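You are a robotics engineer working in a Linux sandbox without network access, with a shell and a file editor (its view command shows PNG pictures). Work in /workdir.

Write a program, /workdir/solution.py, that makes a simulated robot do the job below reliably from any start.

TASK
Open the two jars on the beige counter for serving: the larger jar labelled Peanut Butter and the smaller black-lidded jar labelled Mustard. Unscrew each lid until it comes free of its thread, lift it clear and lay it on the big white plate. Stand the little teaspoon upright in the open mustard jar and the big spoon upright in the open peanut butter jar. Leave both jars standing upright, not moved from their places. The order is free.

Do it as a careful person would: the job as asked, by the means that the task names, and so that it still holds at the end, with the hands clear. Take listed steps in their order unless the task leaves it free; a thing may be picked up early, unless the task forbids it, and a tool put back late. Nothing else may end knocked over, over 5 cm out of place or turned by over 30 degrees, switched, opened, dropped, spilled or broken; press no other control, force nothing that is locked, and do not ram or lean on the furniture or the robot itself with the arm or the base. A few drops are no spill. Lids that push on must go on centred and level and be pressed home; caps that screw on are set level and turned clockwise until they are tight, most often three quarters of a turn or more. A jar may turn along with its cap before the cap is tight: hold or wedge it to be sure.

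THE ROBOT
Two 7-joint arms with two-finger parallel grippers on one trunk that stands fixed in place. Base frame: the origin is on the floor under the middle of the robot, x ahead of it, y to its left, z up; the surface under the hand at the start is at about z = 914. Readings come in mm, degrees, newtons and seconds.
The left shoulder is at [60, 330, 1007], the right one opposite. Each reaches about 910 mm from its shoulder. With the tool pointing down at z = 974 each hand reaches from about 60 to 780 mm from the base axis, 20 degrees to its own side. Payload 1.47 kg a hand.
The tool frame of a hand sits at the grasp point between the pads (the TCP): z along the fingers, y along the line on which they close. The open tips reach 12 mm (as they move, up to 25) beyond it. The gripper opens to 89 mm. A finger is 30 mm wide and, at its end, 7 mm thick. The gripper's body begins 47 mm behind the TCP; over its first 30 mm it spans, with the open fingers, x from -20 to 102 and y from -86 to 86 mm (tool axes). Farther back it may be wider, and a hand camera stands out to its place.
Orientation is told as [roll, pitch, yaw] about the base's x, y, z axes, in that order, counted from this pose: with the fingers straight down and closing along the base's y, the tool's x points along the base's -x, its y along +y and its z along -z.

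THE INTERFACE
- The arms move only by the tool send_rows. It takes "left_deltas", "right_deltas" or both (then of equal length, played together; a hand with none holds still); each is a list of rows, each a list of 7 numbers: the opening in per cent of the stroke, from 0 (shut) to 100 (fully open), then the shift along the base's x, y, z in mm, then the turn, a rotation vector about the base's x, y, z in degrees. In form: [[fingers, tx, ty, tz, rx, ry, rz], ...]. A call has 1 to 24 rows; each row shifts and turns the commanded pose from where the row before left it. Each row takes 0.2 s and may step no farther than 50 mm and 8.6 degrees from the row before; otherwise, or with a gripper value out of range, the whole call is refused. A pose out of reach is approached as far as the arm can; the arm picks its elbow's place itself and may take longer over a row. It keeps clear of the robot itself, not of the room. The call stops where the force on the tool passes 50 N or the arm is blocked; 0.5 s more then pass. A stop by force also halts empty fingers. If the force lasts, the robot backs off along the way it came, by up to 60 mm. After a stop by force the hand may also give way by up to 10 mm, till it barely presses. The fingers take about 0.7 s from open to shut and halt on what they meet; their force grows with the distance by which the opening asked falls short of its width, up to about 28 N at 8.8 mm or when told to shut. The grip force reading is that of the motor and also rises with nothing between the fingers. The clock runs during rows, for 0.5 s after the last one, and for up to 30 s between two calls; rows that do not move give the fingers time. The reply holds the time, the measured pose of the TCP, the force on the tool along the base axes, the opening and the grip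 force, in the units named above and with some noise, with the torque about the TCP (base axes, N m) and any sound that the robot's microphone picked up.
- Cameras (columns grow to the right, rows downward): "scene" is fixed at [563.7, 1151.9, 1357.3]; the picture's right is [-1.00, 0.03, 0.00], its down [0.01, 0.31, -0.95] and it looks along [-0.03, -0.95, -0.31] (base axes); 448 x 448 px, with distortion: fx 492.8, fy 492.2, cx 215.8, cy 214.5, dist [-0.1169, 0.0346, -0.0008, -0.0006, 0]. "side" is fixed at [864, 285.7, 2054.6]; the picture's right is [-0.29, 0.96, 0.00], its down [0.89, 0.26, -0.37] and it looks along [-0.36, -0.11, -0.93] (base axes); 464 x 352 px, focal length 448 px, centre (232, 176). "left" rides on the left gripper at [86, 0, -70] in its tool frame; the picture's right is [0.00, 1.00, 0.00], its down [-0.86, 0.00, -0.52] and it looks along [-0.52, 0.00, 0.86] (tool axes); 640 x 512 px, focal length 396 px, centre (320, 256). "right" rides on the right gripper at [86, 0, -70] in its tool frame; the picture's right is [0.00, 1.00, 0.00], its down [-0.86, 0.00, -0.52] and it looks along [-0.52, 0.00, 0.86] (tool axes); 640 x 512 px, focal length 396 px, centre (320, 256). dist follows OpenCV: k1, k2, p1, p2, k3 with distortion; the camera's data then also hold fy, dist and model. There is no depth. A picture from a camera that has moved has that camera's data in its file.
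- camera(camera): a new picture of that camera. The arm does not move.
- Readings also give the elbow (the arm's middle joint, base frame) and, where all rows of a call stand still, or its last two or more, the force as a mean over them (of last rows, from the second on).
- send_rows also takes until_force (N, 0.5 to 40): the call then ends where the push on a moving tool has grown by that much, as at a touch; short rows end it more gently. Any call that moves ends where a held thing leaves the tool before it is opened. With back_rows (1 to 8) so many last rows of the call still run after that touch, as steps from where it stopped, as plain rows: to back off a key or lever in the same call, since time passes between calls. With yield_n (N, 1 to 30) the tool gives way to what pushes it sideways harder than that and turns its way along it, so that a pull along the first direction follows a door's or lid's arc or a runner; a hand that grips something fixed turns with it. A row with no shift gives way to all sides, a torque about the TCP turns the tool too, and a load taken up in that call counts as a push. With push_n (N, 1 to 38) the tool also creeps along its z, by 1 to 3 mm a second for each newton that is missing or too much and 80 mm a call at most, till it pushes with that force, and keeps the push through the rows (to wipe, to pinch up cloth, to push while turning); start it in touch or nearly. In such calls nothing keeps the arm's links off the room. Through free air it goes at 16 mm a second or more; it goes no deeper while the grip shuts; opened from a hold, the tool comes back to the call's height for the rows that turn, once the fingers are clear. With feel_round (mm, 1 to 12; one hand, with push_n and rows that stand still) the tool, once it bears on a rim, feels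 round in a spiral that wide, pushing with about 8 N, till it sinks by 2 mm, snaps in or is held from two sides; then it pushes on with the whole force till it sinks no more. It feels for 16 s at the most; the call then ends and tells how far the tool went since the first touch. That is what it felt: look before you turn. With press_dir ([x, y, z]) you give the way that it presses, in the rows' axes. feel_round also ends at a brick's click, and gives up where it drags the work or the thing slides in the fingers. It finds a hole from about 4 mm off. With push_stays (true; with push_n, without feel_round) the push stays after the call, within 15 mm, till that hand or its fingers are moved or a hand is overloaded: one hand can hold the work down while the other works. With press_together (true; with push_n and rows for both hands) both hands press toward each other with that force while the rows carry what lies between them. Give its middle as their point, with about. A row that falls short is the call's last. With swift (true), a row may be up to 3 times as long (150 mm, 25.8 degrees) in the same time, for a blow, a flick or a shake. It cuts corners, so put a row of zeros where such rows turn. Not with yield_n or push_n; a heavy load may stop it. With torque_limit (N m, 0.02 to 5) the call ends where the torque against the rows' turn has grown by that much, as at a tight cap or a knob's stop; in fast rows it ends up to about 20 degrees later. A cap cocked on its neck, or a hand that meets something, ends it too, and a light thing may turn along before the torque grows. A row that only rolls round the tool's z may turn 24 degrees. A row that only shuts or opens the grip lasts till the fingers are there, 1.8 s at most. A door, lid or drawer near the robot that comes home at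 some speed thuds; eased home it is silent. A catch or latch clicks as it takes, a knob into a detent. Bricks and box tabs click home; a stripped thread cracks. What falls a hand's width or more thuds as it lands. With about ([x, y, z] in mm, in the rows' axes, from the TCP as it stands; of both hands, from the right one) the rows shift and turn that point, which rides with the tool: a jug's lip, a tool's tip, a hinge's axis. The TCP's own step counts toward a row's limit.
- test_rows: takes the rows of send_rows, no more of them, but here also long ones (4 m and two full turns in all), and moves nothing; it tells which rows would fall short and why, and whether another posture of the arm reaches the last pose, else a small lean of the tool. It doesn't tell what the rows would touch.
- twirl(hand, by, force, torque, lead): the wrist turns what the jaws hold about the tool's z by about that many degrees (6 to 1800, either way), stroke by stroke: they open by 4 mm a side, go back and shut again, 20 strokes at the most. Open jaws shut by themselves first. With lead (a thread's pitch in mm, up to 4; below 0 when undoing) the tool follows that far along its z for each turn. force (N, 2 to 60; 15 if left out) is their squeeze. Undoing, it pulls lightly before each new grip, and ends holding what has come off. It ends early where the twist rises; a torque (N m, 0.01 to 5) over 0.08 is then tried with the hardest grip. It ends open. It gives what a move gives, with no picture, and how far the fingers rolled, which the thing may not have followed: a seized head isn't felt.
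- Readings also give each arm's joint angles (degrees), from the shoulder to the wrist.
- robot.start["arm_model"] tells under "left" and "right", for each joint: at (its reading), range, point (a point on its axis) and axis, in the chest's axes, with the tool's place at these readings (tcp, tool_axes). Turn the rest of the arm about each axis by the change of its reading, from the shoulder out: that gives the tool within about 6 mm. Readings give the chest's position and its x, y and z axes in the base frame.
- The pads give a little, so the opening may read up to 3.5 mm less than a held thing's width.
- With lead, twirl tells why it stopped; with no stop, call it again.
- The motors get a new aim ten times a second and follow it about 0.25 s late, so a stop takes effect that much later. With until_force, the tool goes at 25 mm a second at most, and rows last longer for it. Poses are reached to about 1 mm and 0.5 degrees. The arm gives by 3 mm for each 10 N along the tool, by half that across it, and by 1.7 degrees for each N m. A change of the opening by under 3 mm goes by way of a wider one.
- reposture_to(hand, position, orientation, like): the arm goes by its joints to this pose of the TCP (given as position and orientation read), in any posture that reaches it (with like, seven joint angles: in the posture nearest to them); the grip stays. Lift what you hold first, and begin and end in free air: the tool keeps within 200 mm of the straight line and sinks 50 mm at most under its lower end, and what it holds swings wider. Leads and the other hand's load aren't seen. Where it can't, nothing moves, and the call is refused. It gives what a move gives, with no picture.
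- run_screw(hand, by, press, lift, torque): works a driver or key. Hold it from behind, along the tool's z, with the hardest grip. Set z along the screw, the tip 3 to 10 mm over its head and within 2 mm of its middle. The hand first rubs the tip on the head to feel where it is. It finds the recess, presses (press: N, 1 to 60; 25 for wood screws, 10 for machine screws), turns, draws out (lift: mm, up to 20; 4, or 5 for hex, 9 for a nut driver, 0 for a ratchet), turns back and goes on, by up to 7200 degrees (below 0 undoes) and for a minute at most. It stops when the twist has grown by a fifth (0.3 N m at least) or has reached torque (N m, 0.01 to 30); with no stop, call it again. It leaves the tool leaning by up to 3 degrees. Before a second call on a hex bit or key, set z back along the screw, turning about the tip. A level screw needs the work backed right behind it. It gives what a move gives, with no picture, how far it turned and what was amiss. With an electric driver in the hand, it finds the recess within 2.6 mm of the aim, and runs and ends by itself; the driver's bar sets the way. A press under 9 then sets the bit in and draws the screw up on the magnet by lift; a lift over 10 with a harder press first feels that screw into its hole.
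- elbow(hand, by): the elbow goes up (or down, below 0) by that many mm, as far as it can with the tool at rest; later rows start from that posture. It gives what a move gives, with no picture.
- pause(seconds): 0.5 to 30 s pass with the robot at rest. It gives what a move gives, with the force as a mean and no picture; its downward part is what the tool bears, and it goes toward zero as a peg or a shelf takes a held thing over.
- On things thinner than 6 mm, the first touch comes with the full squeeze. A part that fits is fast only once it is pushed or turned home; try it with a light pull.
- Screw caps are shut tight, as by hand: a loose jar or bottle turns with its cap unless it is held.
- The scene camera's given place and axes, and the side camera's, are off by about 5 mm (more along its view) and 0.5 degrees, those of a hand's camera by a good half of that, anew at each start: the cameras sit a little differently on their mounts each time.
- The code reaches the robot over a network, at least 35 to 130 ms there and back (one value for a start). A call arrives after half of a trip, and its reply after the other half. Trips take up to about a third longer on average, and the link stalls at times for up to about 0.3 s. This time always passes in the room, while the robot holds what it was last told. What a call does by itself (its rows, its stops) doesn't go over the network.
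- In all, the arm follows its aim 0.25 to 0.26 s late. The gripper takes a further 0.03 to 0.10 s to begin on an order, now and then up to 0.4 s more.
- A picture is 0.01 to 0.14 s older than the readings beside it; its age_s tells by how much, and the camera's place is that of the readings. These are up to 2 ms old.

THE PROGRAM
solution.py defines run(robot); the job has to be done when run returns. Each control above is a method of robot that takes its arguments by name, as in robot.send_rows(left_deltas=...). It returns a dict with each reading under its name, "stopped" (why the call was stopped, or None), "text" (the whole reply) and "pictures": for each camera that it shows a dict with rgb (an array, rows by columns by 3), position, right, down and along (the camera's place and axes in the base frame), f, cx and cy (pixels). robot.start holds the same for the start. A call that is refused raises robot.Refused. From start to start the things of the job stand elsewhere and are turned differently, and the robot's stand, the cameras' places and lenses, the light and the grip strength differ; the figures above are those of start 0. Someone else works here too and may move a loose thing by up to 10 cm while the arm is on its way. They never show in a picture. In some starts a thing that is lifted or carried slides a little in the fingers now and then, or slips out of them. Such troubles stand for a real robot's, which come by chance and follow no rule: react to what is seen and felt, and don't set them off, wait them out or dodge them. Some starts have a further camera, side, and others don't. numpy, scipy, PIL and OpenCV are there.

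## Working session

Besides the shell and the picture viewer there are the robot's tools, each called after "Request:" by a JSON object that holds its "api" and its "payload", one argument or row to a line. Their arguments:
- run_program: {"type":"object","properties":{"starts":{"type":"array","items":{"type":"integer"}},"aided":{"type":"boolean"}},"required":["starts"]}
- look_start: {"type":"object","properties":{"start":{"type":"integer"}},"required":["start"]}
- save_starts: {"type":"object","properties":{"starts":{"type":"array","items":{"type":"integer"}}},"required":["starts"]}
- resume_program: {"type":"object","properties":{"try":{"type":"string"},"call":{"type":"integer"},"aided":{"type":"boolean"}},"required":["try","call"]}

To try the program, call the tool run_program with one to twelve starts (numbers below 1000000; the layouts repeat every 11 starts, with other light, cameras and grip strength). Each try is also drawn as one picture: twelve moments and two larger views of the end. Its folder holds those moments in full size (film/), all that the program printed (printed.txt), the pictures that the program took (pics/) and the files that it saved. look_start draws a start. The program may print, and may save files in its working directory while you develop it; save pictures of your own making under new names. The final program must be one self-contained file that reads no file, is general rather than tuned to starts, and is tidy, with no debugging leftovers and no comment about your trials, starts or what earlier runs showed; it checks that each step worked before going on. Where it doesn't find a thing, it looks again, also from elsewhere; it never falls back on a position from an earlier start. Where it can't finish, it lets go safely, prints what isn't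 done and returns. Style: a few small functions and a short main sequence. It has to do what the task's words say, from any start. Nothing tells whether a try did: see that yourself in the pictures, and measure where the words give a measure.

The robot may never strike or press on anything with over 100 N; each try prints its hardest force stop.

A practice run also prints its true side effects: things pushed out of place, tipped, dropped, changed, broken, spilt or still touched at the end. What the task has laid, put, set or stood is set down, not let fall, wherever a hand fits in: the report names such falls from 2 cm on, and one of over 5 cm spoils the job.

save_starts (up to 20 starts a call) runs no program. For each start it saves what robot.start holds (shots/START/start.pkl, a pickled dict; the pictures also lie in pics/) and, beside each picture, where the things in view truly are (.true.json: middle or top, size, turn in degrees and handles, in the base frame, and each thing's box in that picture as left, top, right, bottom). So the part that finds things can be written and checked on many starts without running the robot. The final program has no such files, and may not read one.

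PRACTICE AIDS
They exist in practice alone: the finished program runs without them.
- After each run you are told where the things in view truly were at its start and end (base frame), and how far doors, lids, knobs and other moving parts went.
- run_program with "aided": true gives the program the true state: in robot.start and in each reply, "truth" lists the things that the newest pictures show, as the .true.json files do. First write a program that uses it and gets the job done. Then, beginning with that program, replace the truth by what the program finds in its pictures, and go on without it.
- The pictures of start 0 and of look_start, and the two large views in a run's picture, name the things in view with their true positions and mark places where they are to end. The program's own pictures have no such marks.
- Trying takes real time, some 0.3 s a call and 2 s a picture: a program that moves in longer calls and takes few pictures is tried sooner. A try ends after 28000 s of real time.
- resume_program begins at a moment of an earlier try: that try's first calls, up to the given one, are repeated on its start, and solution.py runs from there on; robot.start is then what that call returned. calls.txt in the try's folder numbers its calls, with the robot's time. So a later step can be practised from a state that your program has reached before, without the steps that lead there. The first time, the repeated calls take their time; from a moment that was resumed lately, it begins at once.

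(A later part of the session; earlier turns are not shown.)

```bash
cd /workdir; for r in runs/050_*; do echo "== $r"; grep -E "FLOOR|STANDS|END|STOP|Trouble" $r/printed.txt | cut -c1-220 | head -40; done
```

```text
== runs/050_start102
   END 17 teaspoon ref 35.0 now 38.0 centre [-33.1   0.6  18.4] droop 0 tilt 0 z 921.0 gap 9.2 force 5.5
[322] stand_spoon  mustard jar right !! Trouble('the right arm was stopped: stopped (right hand): the held thing left the tool; the commanded pose is now the measured one')
Trouble: the right arm was stopped: stopped (right hand): the held thing left the tool; the commanded pose is now the measured one
   END 26 teaspoon ref 35.0 now 37.75 centre [-32.5   0.3  18.1] droop 0 tilt 18 z 921.0 gap 8.9 force 7.5
   END 27 teaspoon ref 37.75 now 36.5 centre [-33.3   2.5  18.4] droop -2 tilt 48 z 1067.0 gap 7.9 force 4.4
   STOP right stopped in row 18 (right hand): the held thing left the tool; the commanded pose is now the measured one [ 641.3 -189.2 1055.2]
[444] stand_spoon  mustard jar right !! Trouble('the right hand met something on its way')
Trouble: the right hand met something on its way
   STANDS 43 mustard jar True [([642.0, -164.0, 985.0], 103)]
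   END 46 big spoon ref 60.0 now 64.5 centre [-32.8   0.1  16.2] droop -2 tilt 1 z 923.0 gap 10.9 force 27.9
   END 47 big spoon ref 64.5 now 62.0 centre [-32.2  -0.   18.1] droop 0 tilt 11 z 1065.0 gap 10.9 force 27.9
   END 48 big spoon ref 64.5 now 65.75 centre [-26.8   0.1  20.2] droop 4 tilt 86 z 1039.0 gap 10.5 force 27.5
   FLOOR dz -6.3 stopped True [ 0.1 -2.2  0.2] centre [-27.2   0.5  19.8] droop 4 tilt 85 z 1012.0 gap 10.5 force 28.2
   STANDS 49 peanut butter jar True [([548.0, 317.0, 1000.0], 62)]
== runs/050_start103
   END 16 teaspoon ref 35.0 now 21.75 centre [-35.4  -0.3  18.3] droop 0 tilt 1 z 921.0 gap 8.6 force 13.5
   END 17 teaspoon ref 21.75 now 7.75 centre [-36.   -0.8  20.5] droop 1 tilt 35 z 1064.0 gap 8.6 force 12.4
[300] stand_spoon  mustard jar left !! Trouble('the teaspoon has slid in the fingers')
Trouble: the teaspoon has slid in the fingers
   END 27 teaspoon ref 35.0 now 36.5 centre [-36.3   0.5  18.2] droop -0 tilt 5 z 921.0 gap 8.9 force 8.9
[377] stand_spoon  mustard jar left !! Trouble('the left arm was stopped: stopped (left hand): the held thing left the tool; the commanded pose is now the measured one')
Trouble: the left arm was stopped: stopped (left hand): the held thing left the tool; the commanded pose is now the measured one
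   END 39 teaspoon ref 35.0 now 36.0 centre [-36.7   2.5  18. ] droop -3 tilt 25 z 922.0 gap 7.8 force 16.1
   END 40 teaspoon ref 36.0 now 21.75 centre [-36.8   2.7  18.3] droop -1 tilt 44 z 1065.0 gap 7.8 force 15.9
[498] set_aside  left !! Trouble('the left arm was stopped: stopped (left hand): the held thing left the tool; the commanded pose is now the measured one')
[498] stand_spoon  mustard jar left !! Trouble('the left arm was stopped: stopped (left hand): the held thing left the tool; the commanded pose is now the measured one')
Trouble: the left arm was stopped: stopped (left hand): the held thing left the tool; the commanded pose is now the measured one
   END 49 teaspoon ref 35.0 now 19.25 centre [-46.1  -0.2  17.3] droop 3 tilt 176 z 922.0 gap 9.3 force 12.7
   END 50 teaspoon ref 19.25 now 13.0 centre [-46.1   0.1  17.4] droop 5 tilt 144 z 1061.0 gap 9.3 force 12.8
[602] stand_spoon  mustard jar left !! Trouble('the teaspoon has slid in the fingers')
Trouble: the teaspoon has slid in the fingers
   END 60 teaspoon ref 35.0 now 35.75 centre [-46.7  -0.2  17.2] droop 3 tilt 176 z 922.0 gap 9.2 force 19.0
   END 61 teaspoon ref 35.75 now 19.75 centre [-41.2   0.1  44.8] droop 20 tilt 128 z 1041.0 gap 9.2 force 9.8
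[696] stand_spoon  mustard jar left !! Trouble('the teaspoon has slid in the fingers')
Trouble: the teaspoon has slid in the fingers
Trouble: the mustard jar is not where it was taken to be
Trouble: the mustard jar is not where it was taken to be
Trouble: the mustard jar is not where it was taken to be
Trouble: the mustard jar is not where it was taken to be
Trouble: the mustard jar is not where it was taken to be
Trouble: the mustard jar is not where it was taken to be
   END 113 big spoon ref 60.0 now 62.75 centre [-33.3  -0.1  16.2] droop -2 tilt 2 z 923.0 gap 10.7 force 28.1
   END 114 big spoon ref 62.75 now 61.25 centre [-33.2  -0.7  16.4] droop -2 tilt 9 z 1066.0 gap 10.7 force 28.0
   END 115 big spoon ref 62.75 now 59.0 centre [-34.1  -0.2  16.5] droop -1 tilt 82 z 1032.0 gap 10.7 force 27.9
[1143] stand_spoon  peanut butter jar left !! Trouble('the big spoon has slid in the fingers')
Trouble: the big spoon has slid in the fingers
   END 125 big spoon ref 60.0 now 56.5 centre [-36.1  -0.6  16.2] droop -2 tilt 4 z 923.0 gap 11.1 force 28.0
   END 126 big spoon ref 56.5 now 58.75 centre [-36.4  -0.6  16.4] droop -2 tilt 9 z 1066.0 gap 11.1 force 27.7
   END 127 big spoon ref 56.5 now 62.0 centre [-31.5  -0.2  17.8] droop -0 tilt 83 z 1035.0 gap 10.7 force 28.0
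   FLOOR dz -3.1 stopped True [-1.4 -2.   1.6] centre [-30.6   0.   18.6] droop 1 tilt 83 z 1012.0 gap 10.7 force 28.0
   STANDS 128 peanut butter jar True [([575.0, 278.0, 1000.0], 63)]
Trouble: the mustard jar is not where it was taken to be
== runs/050_start104
   END 16 teaspoon ref 35.0 now 21.5 centre [46.3 -6.5 25.3] droop -0 tilt 22 z 922.0 gap 7.4 force 4.2
   STOP right stopped in row 3 (right hand): the held thing left the tool; the commanded pose is now the measured one [ 592.1 -230.9  967.9]
[305] pick_up  <right [618.0, -211.0, 0.0, 38.0] merit -13.7> hold teaspoon !! Trouble('the right hand did not get through: stopped in row 3 (right hand): the held thing left the tool; the commanded pose is now the measu
Trouble: the right hand did not get through: stopped in row 3 (right hand): the held thing left the tool; the commanded pose is now the measured one
   END 28 teaspoon ref 35.0 now 28.5 centre [-32.6   2.2  17.9] droop -3 tilt 27 z 922.0 gap 8.2 force 5.1
   END 29 teaspoon ref 28.5 now 20.0 centre [-32.2   1.9  18.1] droop -2 tilt 45 z 1068.0 gap 8.2 force 4.8
[436] set_aside  right !! Trouble('the right arm was stopped: stopped (right hand): the held thing left the tool; the commanded pose is now the measured one')
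[436] stand_spoon  mustard jar right !! Trouble('the right arm was stopped: stopped (right hand): the held thing left the tool; the commanded pose is now the measured one')
Trouble: the right arm was stopped: stopped (right hand): the held thing left the tool; the commanded pose is now the measured one
   END 38 teaspoon ref 35.0 now 37.5 centre [-33.6   1.3  18.5] droop 0 tilt 21 z 921.0 gap 8.4 force 18.6
   STOP right stopped in row 3 (right hand): the held thing left the tool; the commanded pose is now the measured one [ 518.9 -263.4  952.8]
[515] pick_up  <right [487.0, -256.0, 0.0, 170.0] merit -25.9> hold teaspoon !! Trouble('the right hand did not get through: stopped in row 3 (right hand): the held thing left the tool; the commanded pose is now the meas
Trouble: the right hand did not get through: stopped in row 3 (right hand): the held thing left the tool; the commanded pose is now the measured one
   END 47 teaspoon ref 35.0 now 37.0 centre [-33.4   0.5  18.2] droop -0 tilt 11 z 921.0 gap 8.4 force 7.8
   STOP right stopped in row 4 (right hand): the held thing left the tool; the commanded pose is now the measured one [ 515.8 -265.1  967.1]
[589] pick_up  <right [483.0, -259.0, 0.0, 172.0] merit -26.7> hold teaspoon !! Trouble('the right hand did not get through: stopped in row 4 (right hand): the held thing left the tool; the commanded pose is now the meas
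Trouble: the right hand did not get through: stopped in row 4 (right hand): the held thing left the tool; the commanded pose is now the measured one
   END 56 teaspoon ref 35.0 now 36.75 centre [-33.9  -0.7  18.5] droop 0 tilt 18 z 921.0 gap 8.5 force 5.1
   STOP right stopped in row 4 (right hand): the held thing left the tool; the commanded pose is now the measured one [ 517.3 -262.4  970.9]
[669] pick_up  <right [484.0, -258.0, 0.0, 172.0] merit -27.0> hold teaspoon !! Trouble('the right hand did not get through: stopped in row 4 (right hand): the held thing left the tool; the commanded pose is now the meas
Trouble: the right hand did not get through: stopped in row 4 (right hand): the held thing left the tool; the commanded pose is now the measured one
   END 65 teaspoon ref 35.0 now 37.5 centre [-32.6   0.9  18.4] droop -0 tilt 21 z 921.0 gap 8.5 force 18.6
   END 66 teaspoon ref 37.5 now 42.0 centre [-32.8   2.8  17.4] droop -8 tilt 98 z 1068.0 gap 3.0 force 11.1
[750] stand_spoon  mustard jar right !! Trouble('the teaspoon has slid in the fingers')
Trouble: the teaspoon has slid in the fingers
   END 76 teaspoon ref 35.0 now 36.75 centre [-34.2   0.2  18.1] droop -0 tilt 6 z 921.0 gap 8.9 force 18.6
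   END 77 teaspoon ref 36.75 now 35.75 centre [-33.9   0.6  18.2] droop -0 tilt 34 z 1067.0 gap 8.9 force 18.2
   END 78 teaspoon ref 36.75 now 36.75 centre [-34.3   0.4  18.1] droop -1 tilt 82 z 1008.0 gap 8.9 force 18.9
   FLOOR dz -1.5 stopped True [-0.5  1.2  0. ] centre [-33.9   2.4  18.1] droop -3 tilt 83 z 987.0 gap 7.6 force 15.5
   STANDS 79 mustard jar True [([457.0, -312.0, 986.0], 80)]
   END 85 big spoon ref 60.0 now 59.25 centre [-32.6  -0.1  16.2] droop -2 tilt 1 z 923.0 gap 10.8 force 28.6
   END 86 big spoon ref 59.25 now 62.75 centre [-32.   -0.2  19.9] droop 5 tilt 13 z 1063.0 gap 10.8 force 27.7
   END 87 big spoon ref 59.25 now 61.5 centre [-31.8   0.3  18.9] droop 2 tilt 85 z 1034.0 gap 10.8 force 28.2
   FLOOR dz -2.2 stopped True [-0.6 -2.2  1.3] centre [-31.5  -0.1  19.1] droop 4 tilt 85 z 1012.0 gap 10.8 force 28.1
   STANDS 88 peanut butter jar True [([536.0, 293.0, 1000.0], 62)]
== runs/050_start203
   END 16 teaspoon ref 35.0 now 24.0 centre [-34.6  -0.1  18.3] droop 0 tilt 2 z 921.0 gap 8.8 force 8.2
   STOP right stopped in row 7 (right hand): the held thing left the tool; the commanded pose is now the measured one [ 592.2 -231.7 1011.4]
[305] pick_up  <right [618.0, -214.0, 0.0, 38.0] merit -14.2> hold teaspoon !! Trouble('the right hand did not get through: stopped in row 7 (right hand): the held thing left the tool; the commanded pose is now the measu
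Trouble: the right hand did not get through: stopped in row 7 (right hand): the held thing left the tool; the commanded pose is now the measured one
   END 25 teaspoon ref 35.0 now 34.75 centre [-36.3   2.7  17.9] droop -3 tilt 24 z 922.0 gap 8.7 force 17.6
   END 26 teaspoon ref 34.75 now 18.75 centre [-35.6   3.3  18.5] droop -2 tilt 97 z 1066.0 gap 2.8 force 11.1
[396] stand_spoon  mustard jar right !! Trouble('the teaspoon has slid in the fingers')
Trouble: the teaspoon has slid in the fingers
   END 36 teaspoon ref 35.0 now 30.75 centre [-36.   -0.6  18.2] droop -0 tilt 6 z 921.0 gap 9.1 force 8.6
   END 37 teaspoon ref 30.75 now 34.5 centre [-36.3   0.2  20. ] droop 1 tilt 36 z 1064.0 gap 9.1 force 7.9
   END 38 teaspoon ref 30.75 now 35.25 centre [-36.1   1.   20.4] droop 1 tilt 84 z 1006.0 gap 9.1 force 7.6
   FLOOR dz -6.8 stopped True [ 0.7 -0.1  0.8] centre [-34.6   2.3  11.1] droop -13 tilt 74 z 982.0 gap 7.4 force 5.1
   STANDS 39 mustard jar True [([455.0, -303.0, 982.0], 74)]
   END 45 big spoon ref 60.0 now 57.0 centre [-34.5   0.1  16.1] droop -2 tilt 1 z 923.0 gap 10.7 force 27.9
   END 46 big spoon ref 57.0 now 60.0 centre [-34.   -0.5  18.1] droop 0 tilt 11 z 1064.0 gap 10.7 force 28.4
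   END 47 big spoon ref 57.0 now 59.25 centre [-34.1   0.2  18.8] droop 2 tilt 84 z 1031.0 gap 10.7 force 27.6
   FLOOR dz -0.4 stopped True [-0.1 -0.2  0.6] centre [-33.4  -0.4  18.2] droop 1 tilt 84 z 1012.0 gap 10.7 force 28.1
   STANDS 48 peanut butter jar True [([539.0, 307.0, 1012.0], 84)]
== runs/050_start206
   END 16 teaspoon ref 35.0 now 37.5 centre [-32.9   0.4  18.2] droop 0 tilt 1 z 921.0 gap 8.5 force 4.7
   END 17 teaspoon ref 37.5 now 36.5 centre [-32.8   1.   18.2] droop -2 tilt 33 z 1068.0 gap 8.5 force 4.8
   END 18 teaspoon ref 37.5 now 37.25 centre [-33.2   0.8  18.4] droop -0 tilt 82 z 1009.0 gap 8.5 force 5.6
   FLOOR dz -2.8 stopped True [-1.  0.  0.] centre [-32.7   1.   17.8] droop -3 tilt 82 z 987.0 gap 8.5 force 4.6
   STANDS 19 mustard jar True [([481.0, -188.0, 987.0], 82)]
   END 25 big spoon ref 60.0 now 63.25 centre [-30.6   1.1  16.1] droop -2 tilt 0 z 923.0 gap 11.1 force 28.2
   END 26 big spoon ref 63.25 now 63.25 centre [-30.6   1.   17.1] droop 0 tilt 9 z 1066.0 gap 11.1 force 27.5
   END 27 big spoon ref 63.25 now 64.0 centre [-30.7  -0.   16.7] droop -1 tilt 82 z 1036.0 gap 11.1 force 28.2
   FLOOR dz -4.2 stopped True [0.6 0.4 0.2] centre [-30.8   0.1  16.7] droop -1 tilt 82 z 1011.0 gap 11.1 force 28.0
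   STANDS 28 peanut butter jar True [([599.0, -178.0, 1011.0], 82)]
== runs/050_start207
[299] pick_up  <right [685.0, -425.0, 0.0, 16.0] merit -2.5> hold teaspoon !! Trouble('the right hand has no proper hold of the teaspoon')
Trouble: the right hand has no proper hold of the teaspoon
   STOP right stopped in row 1 (right hand): the held thing left the tool; the commanded pose is now the measured one [ 598.6 -396.2  948.6]
[381] pick_up  <right [604.0, -385.0, 0.0, 16.0] merit -23.1><right [630, -420, 0.0, 16.0] merit -4.9> hold teaspoon !! Trouble('the right hand has no proper hold of the teaspoon')
[381] shift_spoon  mustard jar  !! Trouble('the right hand has no proper hold of the teaspoon')
Trouble: the right hand has no proper hold of the teaspoon
[456] shift_spoon  mustard jar  !! Trouble('the right arm was stopped: stopped (right hand): the held thing left the tool; the commanded pose is now the measured one')
Trouble: the right arm was stopped: stopped (right hand): the held thing left the tool; the commanded pose is now the measured one
[529] pick_up  <right [648.0, -328.0, 0.0, 263.0] merit -32.3><right [690, -300, 0.0, 263.0] merit -6.2> hold teaspoon !! Trouble('the right hand has no proper hold of the teaspoon')
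[529] shift_spoon  mustard jar  !! Trouble('the right hand has no proper hold of the teaspoon')
Trouble: the right hand has no proper hold of the teaspoon
[606] pick_up  <right [645.0, -329.0, 0.0, 264.0] merit -44.0><right [690, -240, 0.0, 264.0] merit -6.9> hold teaspoon !! Trouble('the right hand has no proper hold of the teaspoon')
[606] shift_spoon  mustard jar  !! Trouble('the right hand has no proper hold of the teaspoon')
Trouble: the right hand has no proper hold of the teaspoon
[682] pick_up  <right [640.0, -328.0, 0.0, 265.0] merit -62.6><right [630, -480, 0.0, 220.0] merit -10.1> hold teaspoon !! Trouble('the right hand has no proper hold of the teaspoon')
[682] shift_spoon  mustard jar  !! Trouble('the right hand has no proper hold of the teaspoon')
Trouble: the right hand has no proper hold of the teaspoon
   END 66 teaspoon ref 35.0 now 25.0 centre [-43.4  -0.1  17.1] droop 3 tilt 176 z 922.0 gap 8.9 force 19.0
   END 67 teaspoon ref 25.0 now 9.25 centre [-42.6   0.   20.6] droop 9 tilt 141 z 1060.0 gap 8.9 force 18.8
[800] stand_spoon  mustard jar right !! Trouble('the teaspoon has slid in the fingers')
Trouble: the teaspoon has slid in the fingers
   END 77 teaspoon ref 35.0 now 22.25 centre [-43.5   0.1  17.2] droop 3 tilt 176 z 922.0 gap 8.6 force 7.8
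   END 78 teaspoon ref 22.25 now 6.75 centre [-42.5   0.5  17.3] droop 3 tilt 144 z 1063.0 gap 8.6 force 7.9
[892] stand_spoon  mustard jar right !! Trouble('the teaspoon has slid in the fingers')
Trouble: the teaspoon has slid in the fingers
   END 88 teaspoon ref 35.0 now 21.75 centre [-44.2  -0.6  17.1] droop 3 tilt 176 z 922.0 gap 8.9 force 19.0
   END 89 teaspoon ref 21.75 now 6.5 centre [-43.7   0.2  16.8] droop 3 tilt 144 z 1063.0 gap 8.9 force 19.0
[980] stand_spoon  mustard jar right !! Trouble('the teaspoon has slid in the fingers')
Trouble: the teaspoon has slid in the fingers
   END 99 teaspoon ref 35.0 now 22.5 centre [-43.7  -1.   17.4] droop 3 tilt 176 z 922.0 gap 8.8 force 18.7
   END 100 teaspoon ref 22.5 now 16.25 centre [-43.7   0.   17.3] droop 2 tilt 144 z 1063.0 gap 8.8 force 18.3
[1085] stand_spoon  mustard jar right !! Trouble('the teaspoon has slid in the fingers')
Trouble: the teaspoon has slid in the fingers
   END 110 teaspoon ref 35.0 now 22.25 centre [-42.9  -0.1  17.1] droop 3 tilt 176 z 922.0 gap 9.2 force 18.7
   END 111 teaspoon ref 22.25 now 15.75 centre [-41.6   0.3  23.9] droop 9 tilt 137 z 1058.0 gap 9.2 force 18.7
[1180] stand_spoon  mustard jar right !! Trouble('the teaspoon has slid in the fingers')
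Trouble: the teaspoon has slid in the fingers
   END 121 teaspoon ref 35.0 now 22.0 centre [-43.2   0.4  17.3] droop 3 tilt 176 z 922.0 gap 9.0 force 8.8
   END 122 teaspoon ref 22.0 now 7.0 centre [-43.2  -0.5  17.4] droop 5 tilt 144 z 1062.0 gap 9.0 force 8.5
[1277] stand_spoon  mustard jar right !! Trouble('the teaspoon has slid in the fingers')
== runs/050_start208
[325] pick_up  <right [691.0, -360.0, 0.0, 123.0] merit -2.5> hold teaspoon !! Trouble('the right hand has no proper hold of the teaspoon')
Trouble: the right hand has no proper hold of the teaspoon
   END 27 teaspoon ref 35.0 now 37.75 centre [-32.9   0.8  18.4] droop 0 tilt 4 z 921.0 gap 8.6 force 4.8
   STOP right stopped in row 7 (right hand): the held thing left the tool; the commanded pose is now the measured one [ 685.1 -454.  1008.5]
[412] pick_up  <right [669.0, -425.0, 0.0, 117.0] merit -1.9> hold teaspoon !! Trouble('the right hand did not get through: stopped in row 7 (right hand): the held thing left the tool; the commanded pose is now the measu
Trouble: the right hand did not get through: stopped in row 7 (right hand): the held thing left the tool; the commanded pose is now the measured one
   END 44 teaspoon ref 35.0 now 23.0 centre [-42.9   0.3  17.1] droop 3 tilt 176 z 922.0 gap 8.7 force 8.2
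   END 45 teaspoon ref 23.0 now 23.0 centre [-39.7   0.2  41.1] droop 17 tilt 131 z 1044.0 gap 9.0 force 8.9
   END 46 teaspoon ref 23.0 now 24.0 centre [-39.   -0.6  40.4] droop 16 tilt 82 z 1000.0 gap 9.0 force 8.8
   FLOOR dz 3.0 stopped True [-0.9  0.1  1.2] centre [-39.2  -0.2  41.3] droop 19 tilt 82 z 983.0 gap 9.0 force 8.6
   STANDS 47 mustard jar False [([383.0, -179.0, 981.0], 74)]
[584] stand_spoon  mustard jar right !! Trouble('the teaspoon does not stand in the mustard jar')
Trouble: the teaspoon does not stand in the mustard jar
   STANDS 63 mustard jar True [([383.0, -179.0, 981.0], 74)]
   END 66 big spoon ref 60.0 now 58.5 centre [-33.7  -0.1  16.4] droop -2 tilt 1 z 923.0 gap 10.7 force 27.7
   STOP left stopped in row 7 (left hand): the held thing left the tool; the commanded pose is now the measured one [ 619.3  299.3 1011.3]
[743] pick_up  <left [640.0, 326.0, 0.0, 54.0] merit -4.8> hold big spoon !! Trouble('the left hand did not get through: stopped in row 7 (left hand): the held thing left the tool; the commanded pose is now the measured 
Trouble: the left hand did not get through: stopped in row 7 (left hand): the held thing left the tool; the commanded pose is now the measured one
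   END 75 big spoon ref 60.0 now 48.5 centre [-48.1   0.9  16.3] droop 0 tilt 14 z 923.0 gap 11.7 force 28.3
   END 76 big spoon ref 48.5 now 45.75 centre [-48.3   0.4  16.5] droop 0 tilt 17 z 1064.0 gap 11.7 force 28.3
   END 77 big spoon ref 48.5 now 43.25 centre [-48.8   0.1  18.1] droop 1 tilt 85 z 1018.0 gap 11.7 force 28.3
[852] stand_spoon  peanut butter jar left !! Trouble('the big spoon has slid in the fingers')
Trouble: the big spoon has slid in the fingers
   END 87 big spoon ref 60.0 now 61.75 centre [-33.9   0.1  16.1] droop -0 tilt 16 z 923.0 gap 10.7 force 27.5
   END 88 big spoon ref 61.75 now 60.75 centre [-33.7   0.2  16.3] droop 0 tilt 19 z 1066.0 gap 10.7 force 27.8
   END 89 big spoon ref 61.75 now 59.25 centre [-33.8   0.2  15.9] droop -1 tilt 84 z 1032.0 gap 10.7 force 27.8
   FLOOR dz -0.8 stopped True [-0.6 -0.4  0.3] centre [-34.4   0.5  15.8] droop -0 tilt 84 z 1011.0 gap 10.7 force 28.0
   STANDS 90 peanut butter jar True [([473.0, 177.0, 1011.0], 82)]
```

```bash
cd /workdir; ls -la --time-style=full-iso dev/e*.py | cut -c30-; for f in dev/e7.py dev/e8.py dev/e9.py dev/e10.py; do echo "=== $f"; cat $f | cut -c1-260; done
```

```text
 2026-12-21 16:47:00.473061445 +0000 dev/e1.py
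 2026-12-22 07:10:11.050488518 +0000 dev/e10.py
 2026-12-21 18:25:41.841530198 +0000 dev/e2.py
 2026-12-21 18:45:33.721571275 +0000 dev/e3.py
 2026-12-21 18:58:18.077597618 +0000 dev/e4.py
 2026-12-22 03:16:26.685644890 +0000 dev/e5.py
 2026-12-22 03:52:38.420887361 +0000 dev/e6.py
 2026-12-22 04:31:56.364968626 +0000 dev/e7.py
 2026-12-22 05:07:51.725042909 +0000 dev/e8.py
 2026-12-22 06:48:50.953251736 +0000 dev/e9.py
 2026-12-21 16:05:34.643139085 +0000 dev/exp.py
=== dev/e7.py


# ---- practice only: drags with the shut fingertips
def tip_on(spot, azimuth, pitch):
    corner = 15 if pitch < 90 else 0
    return spot.frame @ aim(azimuth, pitch) @ shift(corner, 0, -tip_reach(0))

def run(robot):
    scene = Scene(robot)
    take_stock(scene)
    def truth(spoon): return [(t['centre'], t['yaw'], t['tilt']) for t in scene.arms[0].readings['truth'] if t['name'] == spoon.name.split()[-1]]
    for along, pitch, rel, drag in [(-.42,90,0,90),(-.42,60,0,180),(-.42,60,90,90),(-.42,45,45,135),(-.42,75,0,0),(.31,90,0,90),(.31,60,0,0),(.31,45,90,90),(.31,60,45,180)]:
        for jar in JARS:
            spoon = jar.spoon
            if scene.in_doubt: take_stock(scene)
            here = scene.place(spoon)
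            spot = here.moved(along * spoon.length, here.heading)._replace(heading=0)
            scripts = []
            for az in (rel, -rel, rel + 180, 180 - rel):
                for d in (drag, -drag):
                    goal = spot.moved(70, here.heading + d)
                    if scene.room_for(spoon, here.moved(70, here.heading + d)) < 10 or scene.exposure(goal) > 40: continue
                    scripts.append(((az, d), goal.distance((560, 400 * np.sign(here.y))) / 10, from_above(tip_on(spot, here.heading + az, pitch)) + from_above(tip_on(goal, here.heading + az, pitch))[::-1]))
            plans = [plan for arm in scene.arms for plan in plans_for(arm, scripts, scene.posts(spoon), 0)]
            print('TEST', spoon.name, along, pitch, rel, drag)
            if not plans: continue
            plan = best(plans, ''); arm = plan.arm
            def step(scene):
                scene.go_to(plan); arm.grip(0)
                above, near, start, end, _, away = plan.poses
                arm.glide(near); arm.settle(near)
                arm.follow([shift(z=-3) @ start], speed=20, until_force=3)
                b = truth(spoon); z = arm.pose[2, 3] - start[2, 3]
                f0 = arm.rest()
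                s = arm.follow([shift(*(end - start)[:3, 3]) @ arm.commanded], speed=30, push_n=4, press_dir=[0, 0, -1])
                print('    touch at', round(z, 1), f0, 'then', s, arm.reading('wrist_force'), 'z', round(arm.pose[2, 3] - start[2, 3], 1), 'asked', (end - start)[:2, 3].round())
                arm.commanded = arm.pose
                arm.glide(away)
                print('    ', b, '->', truth(spoon))
                scene.look_at(here, 400)
                t = truth(spoon)[0]; scene.places[spoon] = Place(*t[0][:2], 0, t[1])
                scene.inspect(spoon)
            attempt(scene, step)
=== dev/e8.py


# ---- practice only: puts each spoon against its jar before the program proper goes for it
def crowd(scene, jar):
    spoon = jar.spoon; here = scene.inspect(spoon); at = scene.inspect(jar); scripts = []
    for side in (-90, 90):
        for off in (-15, 0, 15):
            goal = at.moved(jar.radius + 9, here.heading + side).moved(off, here.heading)._replace(heading=here.heading)
            if any(scene.room_for(spoon, Place(*on)) < -4 for on in np.linspace(here, goal)): continue
            for along, azimuth, pitch in grid((-0.42, 0.31), AZIMUTHS[::2], (90, 70, 50)):
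                touch = shift(along * spoon.length) @ aim(azimuth, pitch) @ shift(15 * (pitch < 90), 0, -tip_reach(0))
                scripts.append((goal, -pitch / 8 + abs(off) / 3, from_above(here.frame @ touch) + from_above(goal.frame @ touch)[::-1]))
    slide_spoon(scene, spoon, best([p for arm in scene.arms for p in plans_for(arm, scripts, scene.posts(spoon), 0)], 'crowd'))
_pursue = pursue
def pursue(scene, work, is_done, jar):
    if work == work_on_spoon and not is_done(scene, jar):
        attempt(scene, crowd, jar)
        print('CROWDED', np.round(scene.places.get(jar.spoon, 0)), np.round(scene.place(jar)))
    _pursue(scene, work, is_done, jar)
=== dev/e9.py


# ---- practice only: shows how the held spoon sits in the hand
def run(robot):
    scene = Scene(robot)
    np.set_printoptions(precision=1, suppress=True)
    for arm in scene.arms:
        print(arm.side, arm.pose.round(2).tolist(), arm.joints, arm.gap, arm.reading('finger_force'))
    for cam in ('right', 'left', 'scene'):
        o = robot.camera(camera=cam)
        for t in o.get('truth', []):
            if 'spoon' in t['name'] or 'mustard' in t['name']:
                print(cam, t, apply(np.linalg.inv(scene.arms[1].pose), np.array([t['centre']])))
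=== dev/e10.py


# ---- practice only: pictures of a held spoon, straight and tilted in the fingers
def in_hand(arm, tag):
    Picture(arm); LOG[-1]['tag'] = tag
    for t in LOG[-1]['truth']:
        if t['name'] == ('teaspoon' if arm.hold.thing == MUSTARD.spoon else 'spoon'):
            c, h = apply(np.linalg.inv(arm.pose), np.array([t['centre'], t['handles'][0]]))
            print('   HELD', len(LOG) - 1, tag, t['name'], 'centre', c.round(1), 'droop %.0f' % math.degrees(math.atan2(c[2] - h[2], h[0] - c[0])), 'gap', arm.gap, arm.reading('finger_force'))
def trial(scene, jar, pitch):
    base = handle_hold(jar); grip = aim(180, pitch) @ shift(z=-tip_reach(18))
    corners = np.array([(x, y, tip_reach(18)) for x in (-15, 15) for y in (-10, 10)])
    hold = base._replace(grip=shift(base.grip[0, 3], 0, -apply(grip, corners)[:, 2].min()) @ grip)
    here = scene.place(jar.spoon)
    scene.places.pop(jar.lid, None)
    plan = best([p for arm in scene.arms if plans_to_jar(scene, jar, arm) for p in plans_at(arm, hold, {here: 0}, scene.posts(jar.spoon))], 'take')
    pick_up(scene, plan, hold); arm = plan.arm; up = arm.commanded
    in_hand(arm, f'above {pitch}')
    scene.places.pop(jar.lid, None)
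    way = best(plans_to_jar(scene, jar, arm), 'reach'); scene.go_to(way); poses = [shift(z=25) @ p for p in way.poses[:4]]
    arm.glide(poses[0]); in_hand(arm, f'stage0 {pitch}')
    arm.glide(*poses[1:]); in_hand(arm, f'stage3 {pitch}')
    arm.glide(*poses[2::-1])
    set_aside(scene, arm)
def run(robot):
    scene = Scene(robot); take_stock(scene)
    for jar in JARS:
        for pitch in (90, 102):
            if attempt(scene, trial, jar, pitch): take_stock(scene)
```

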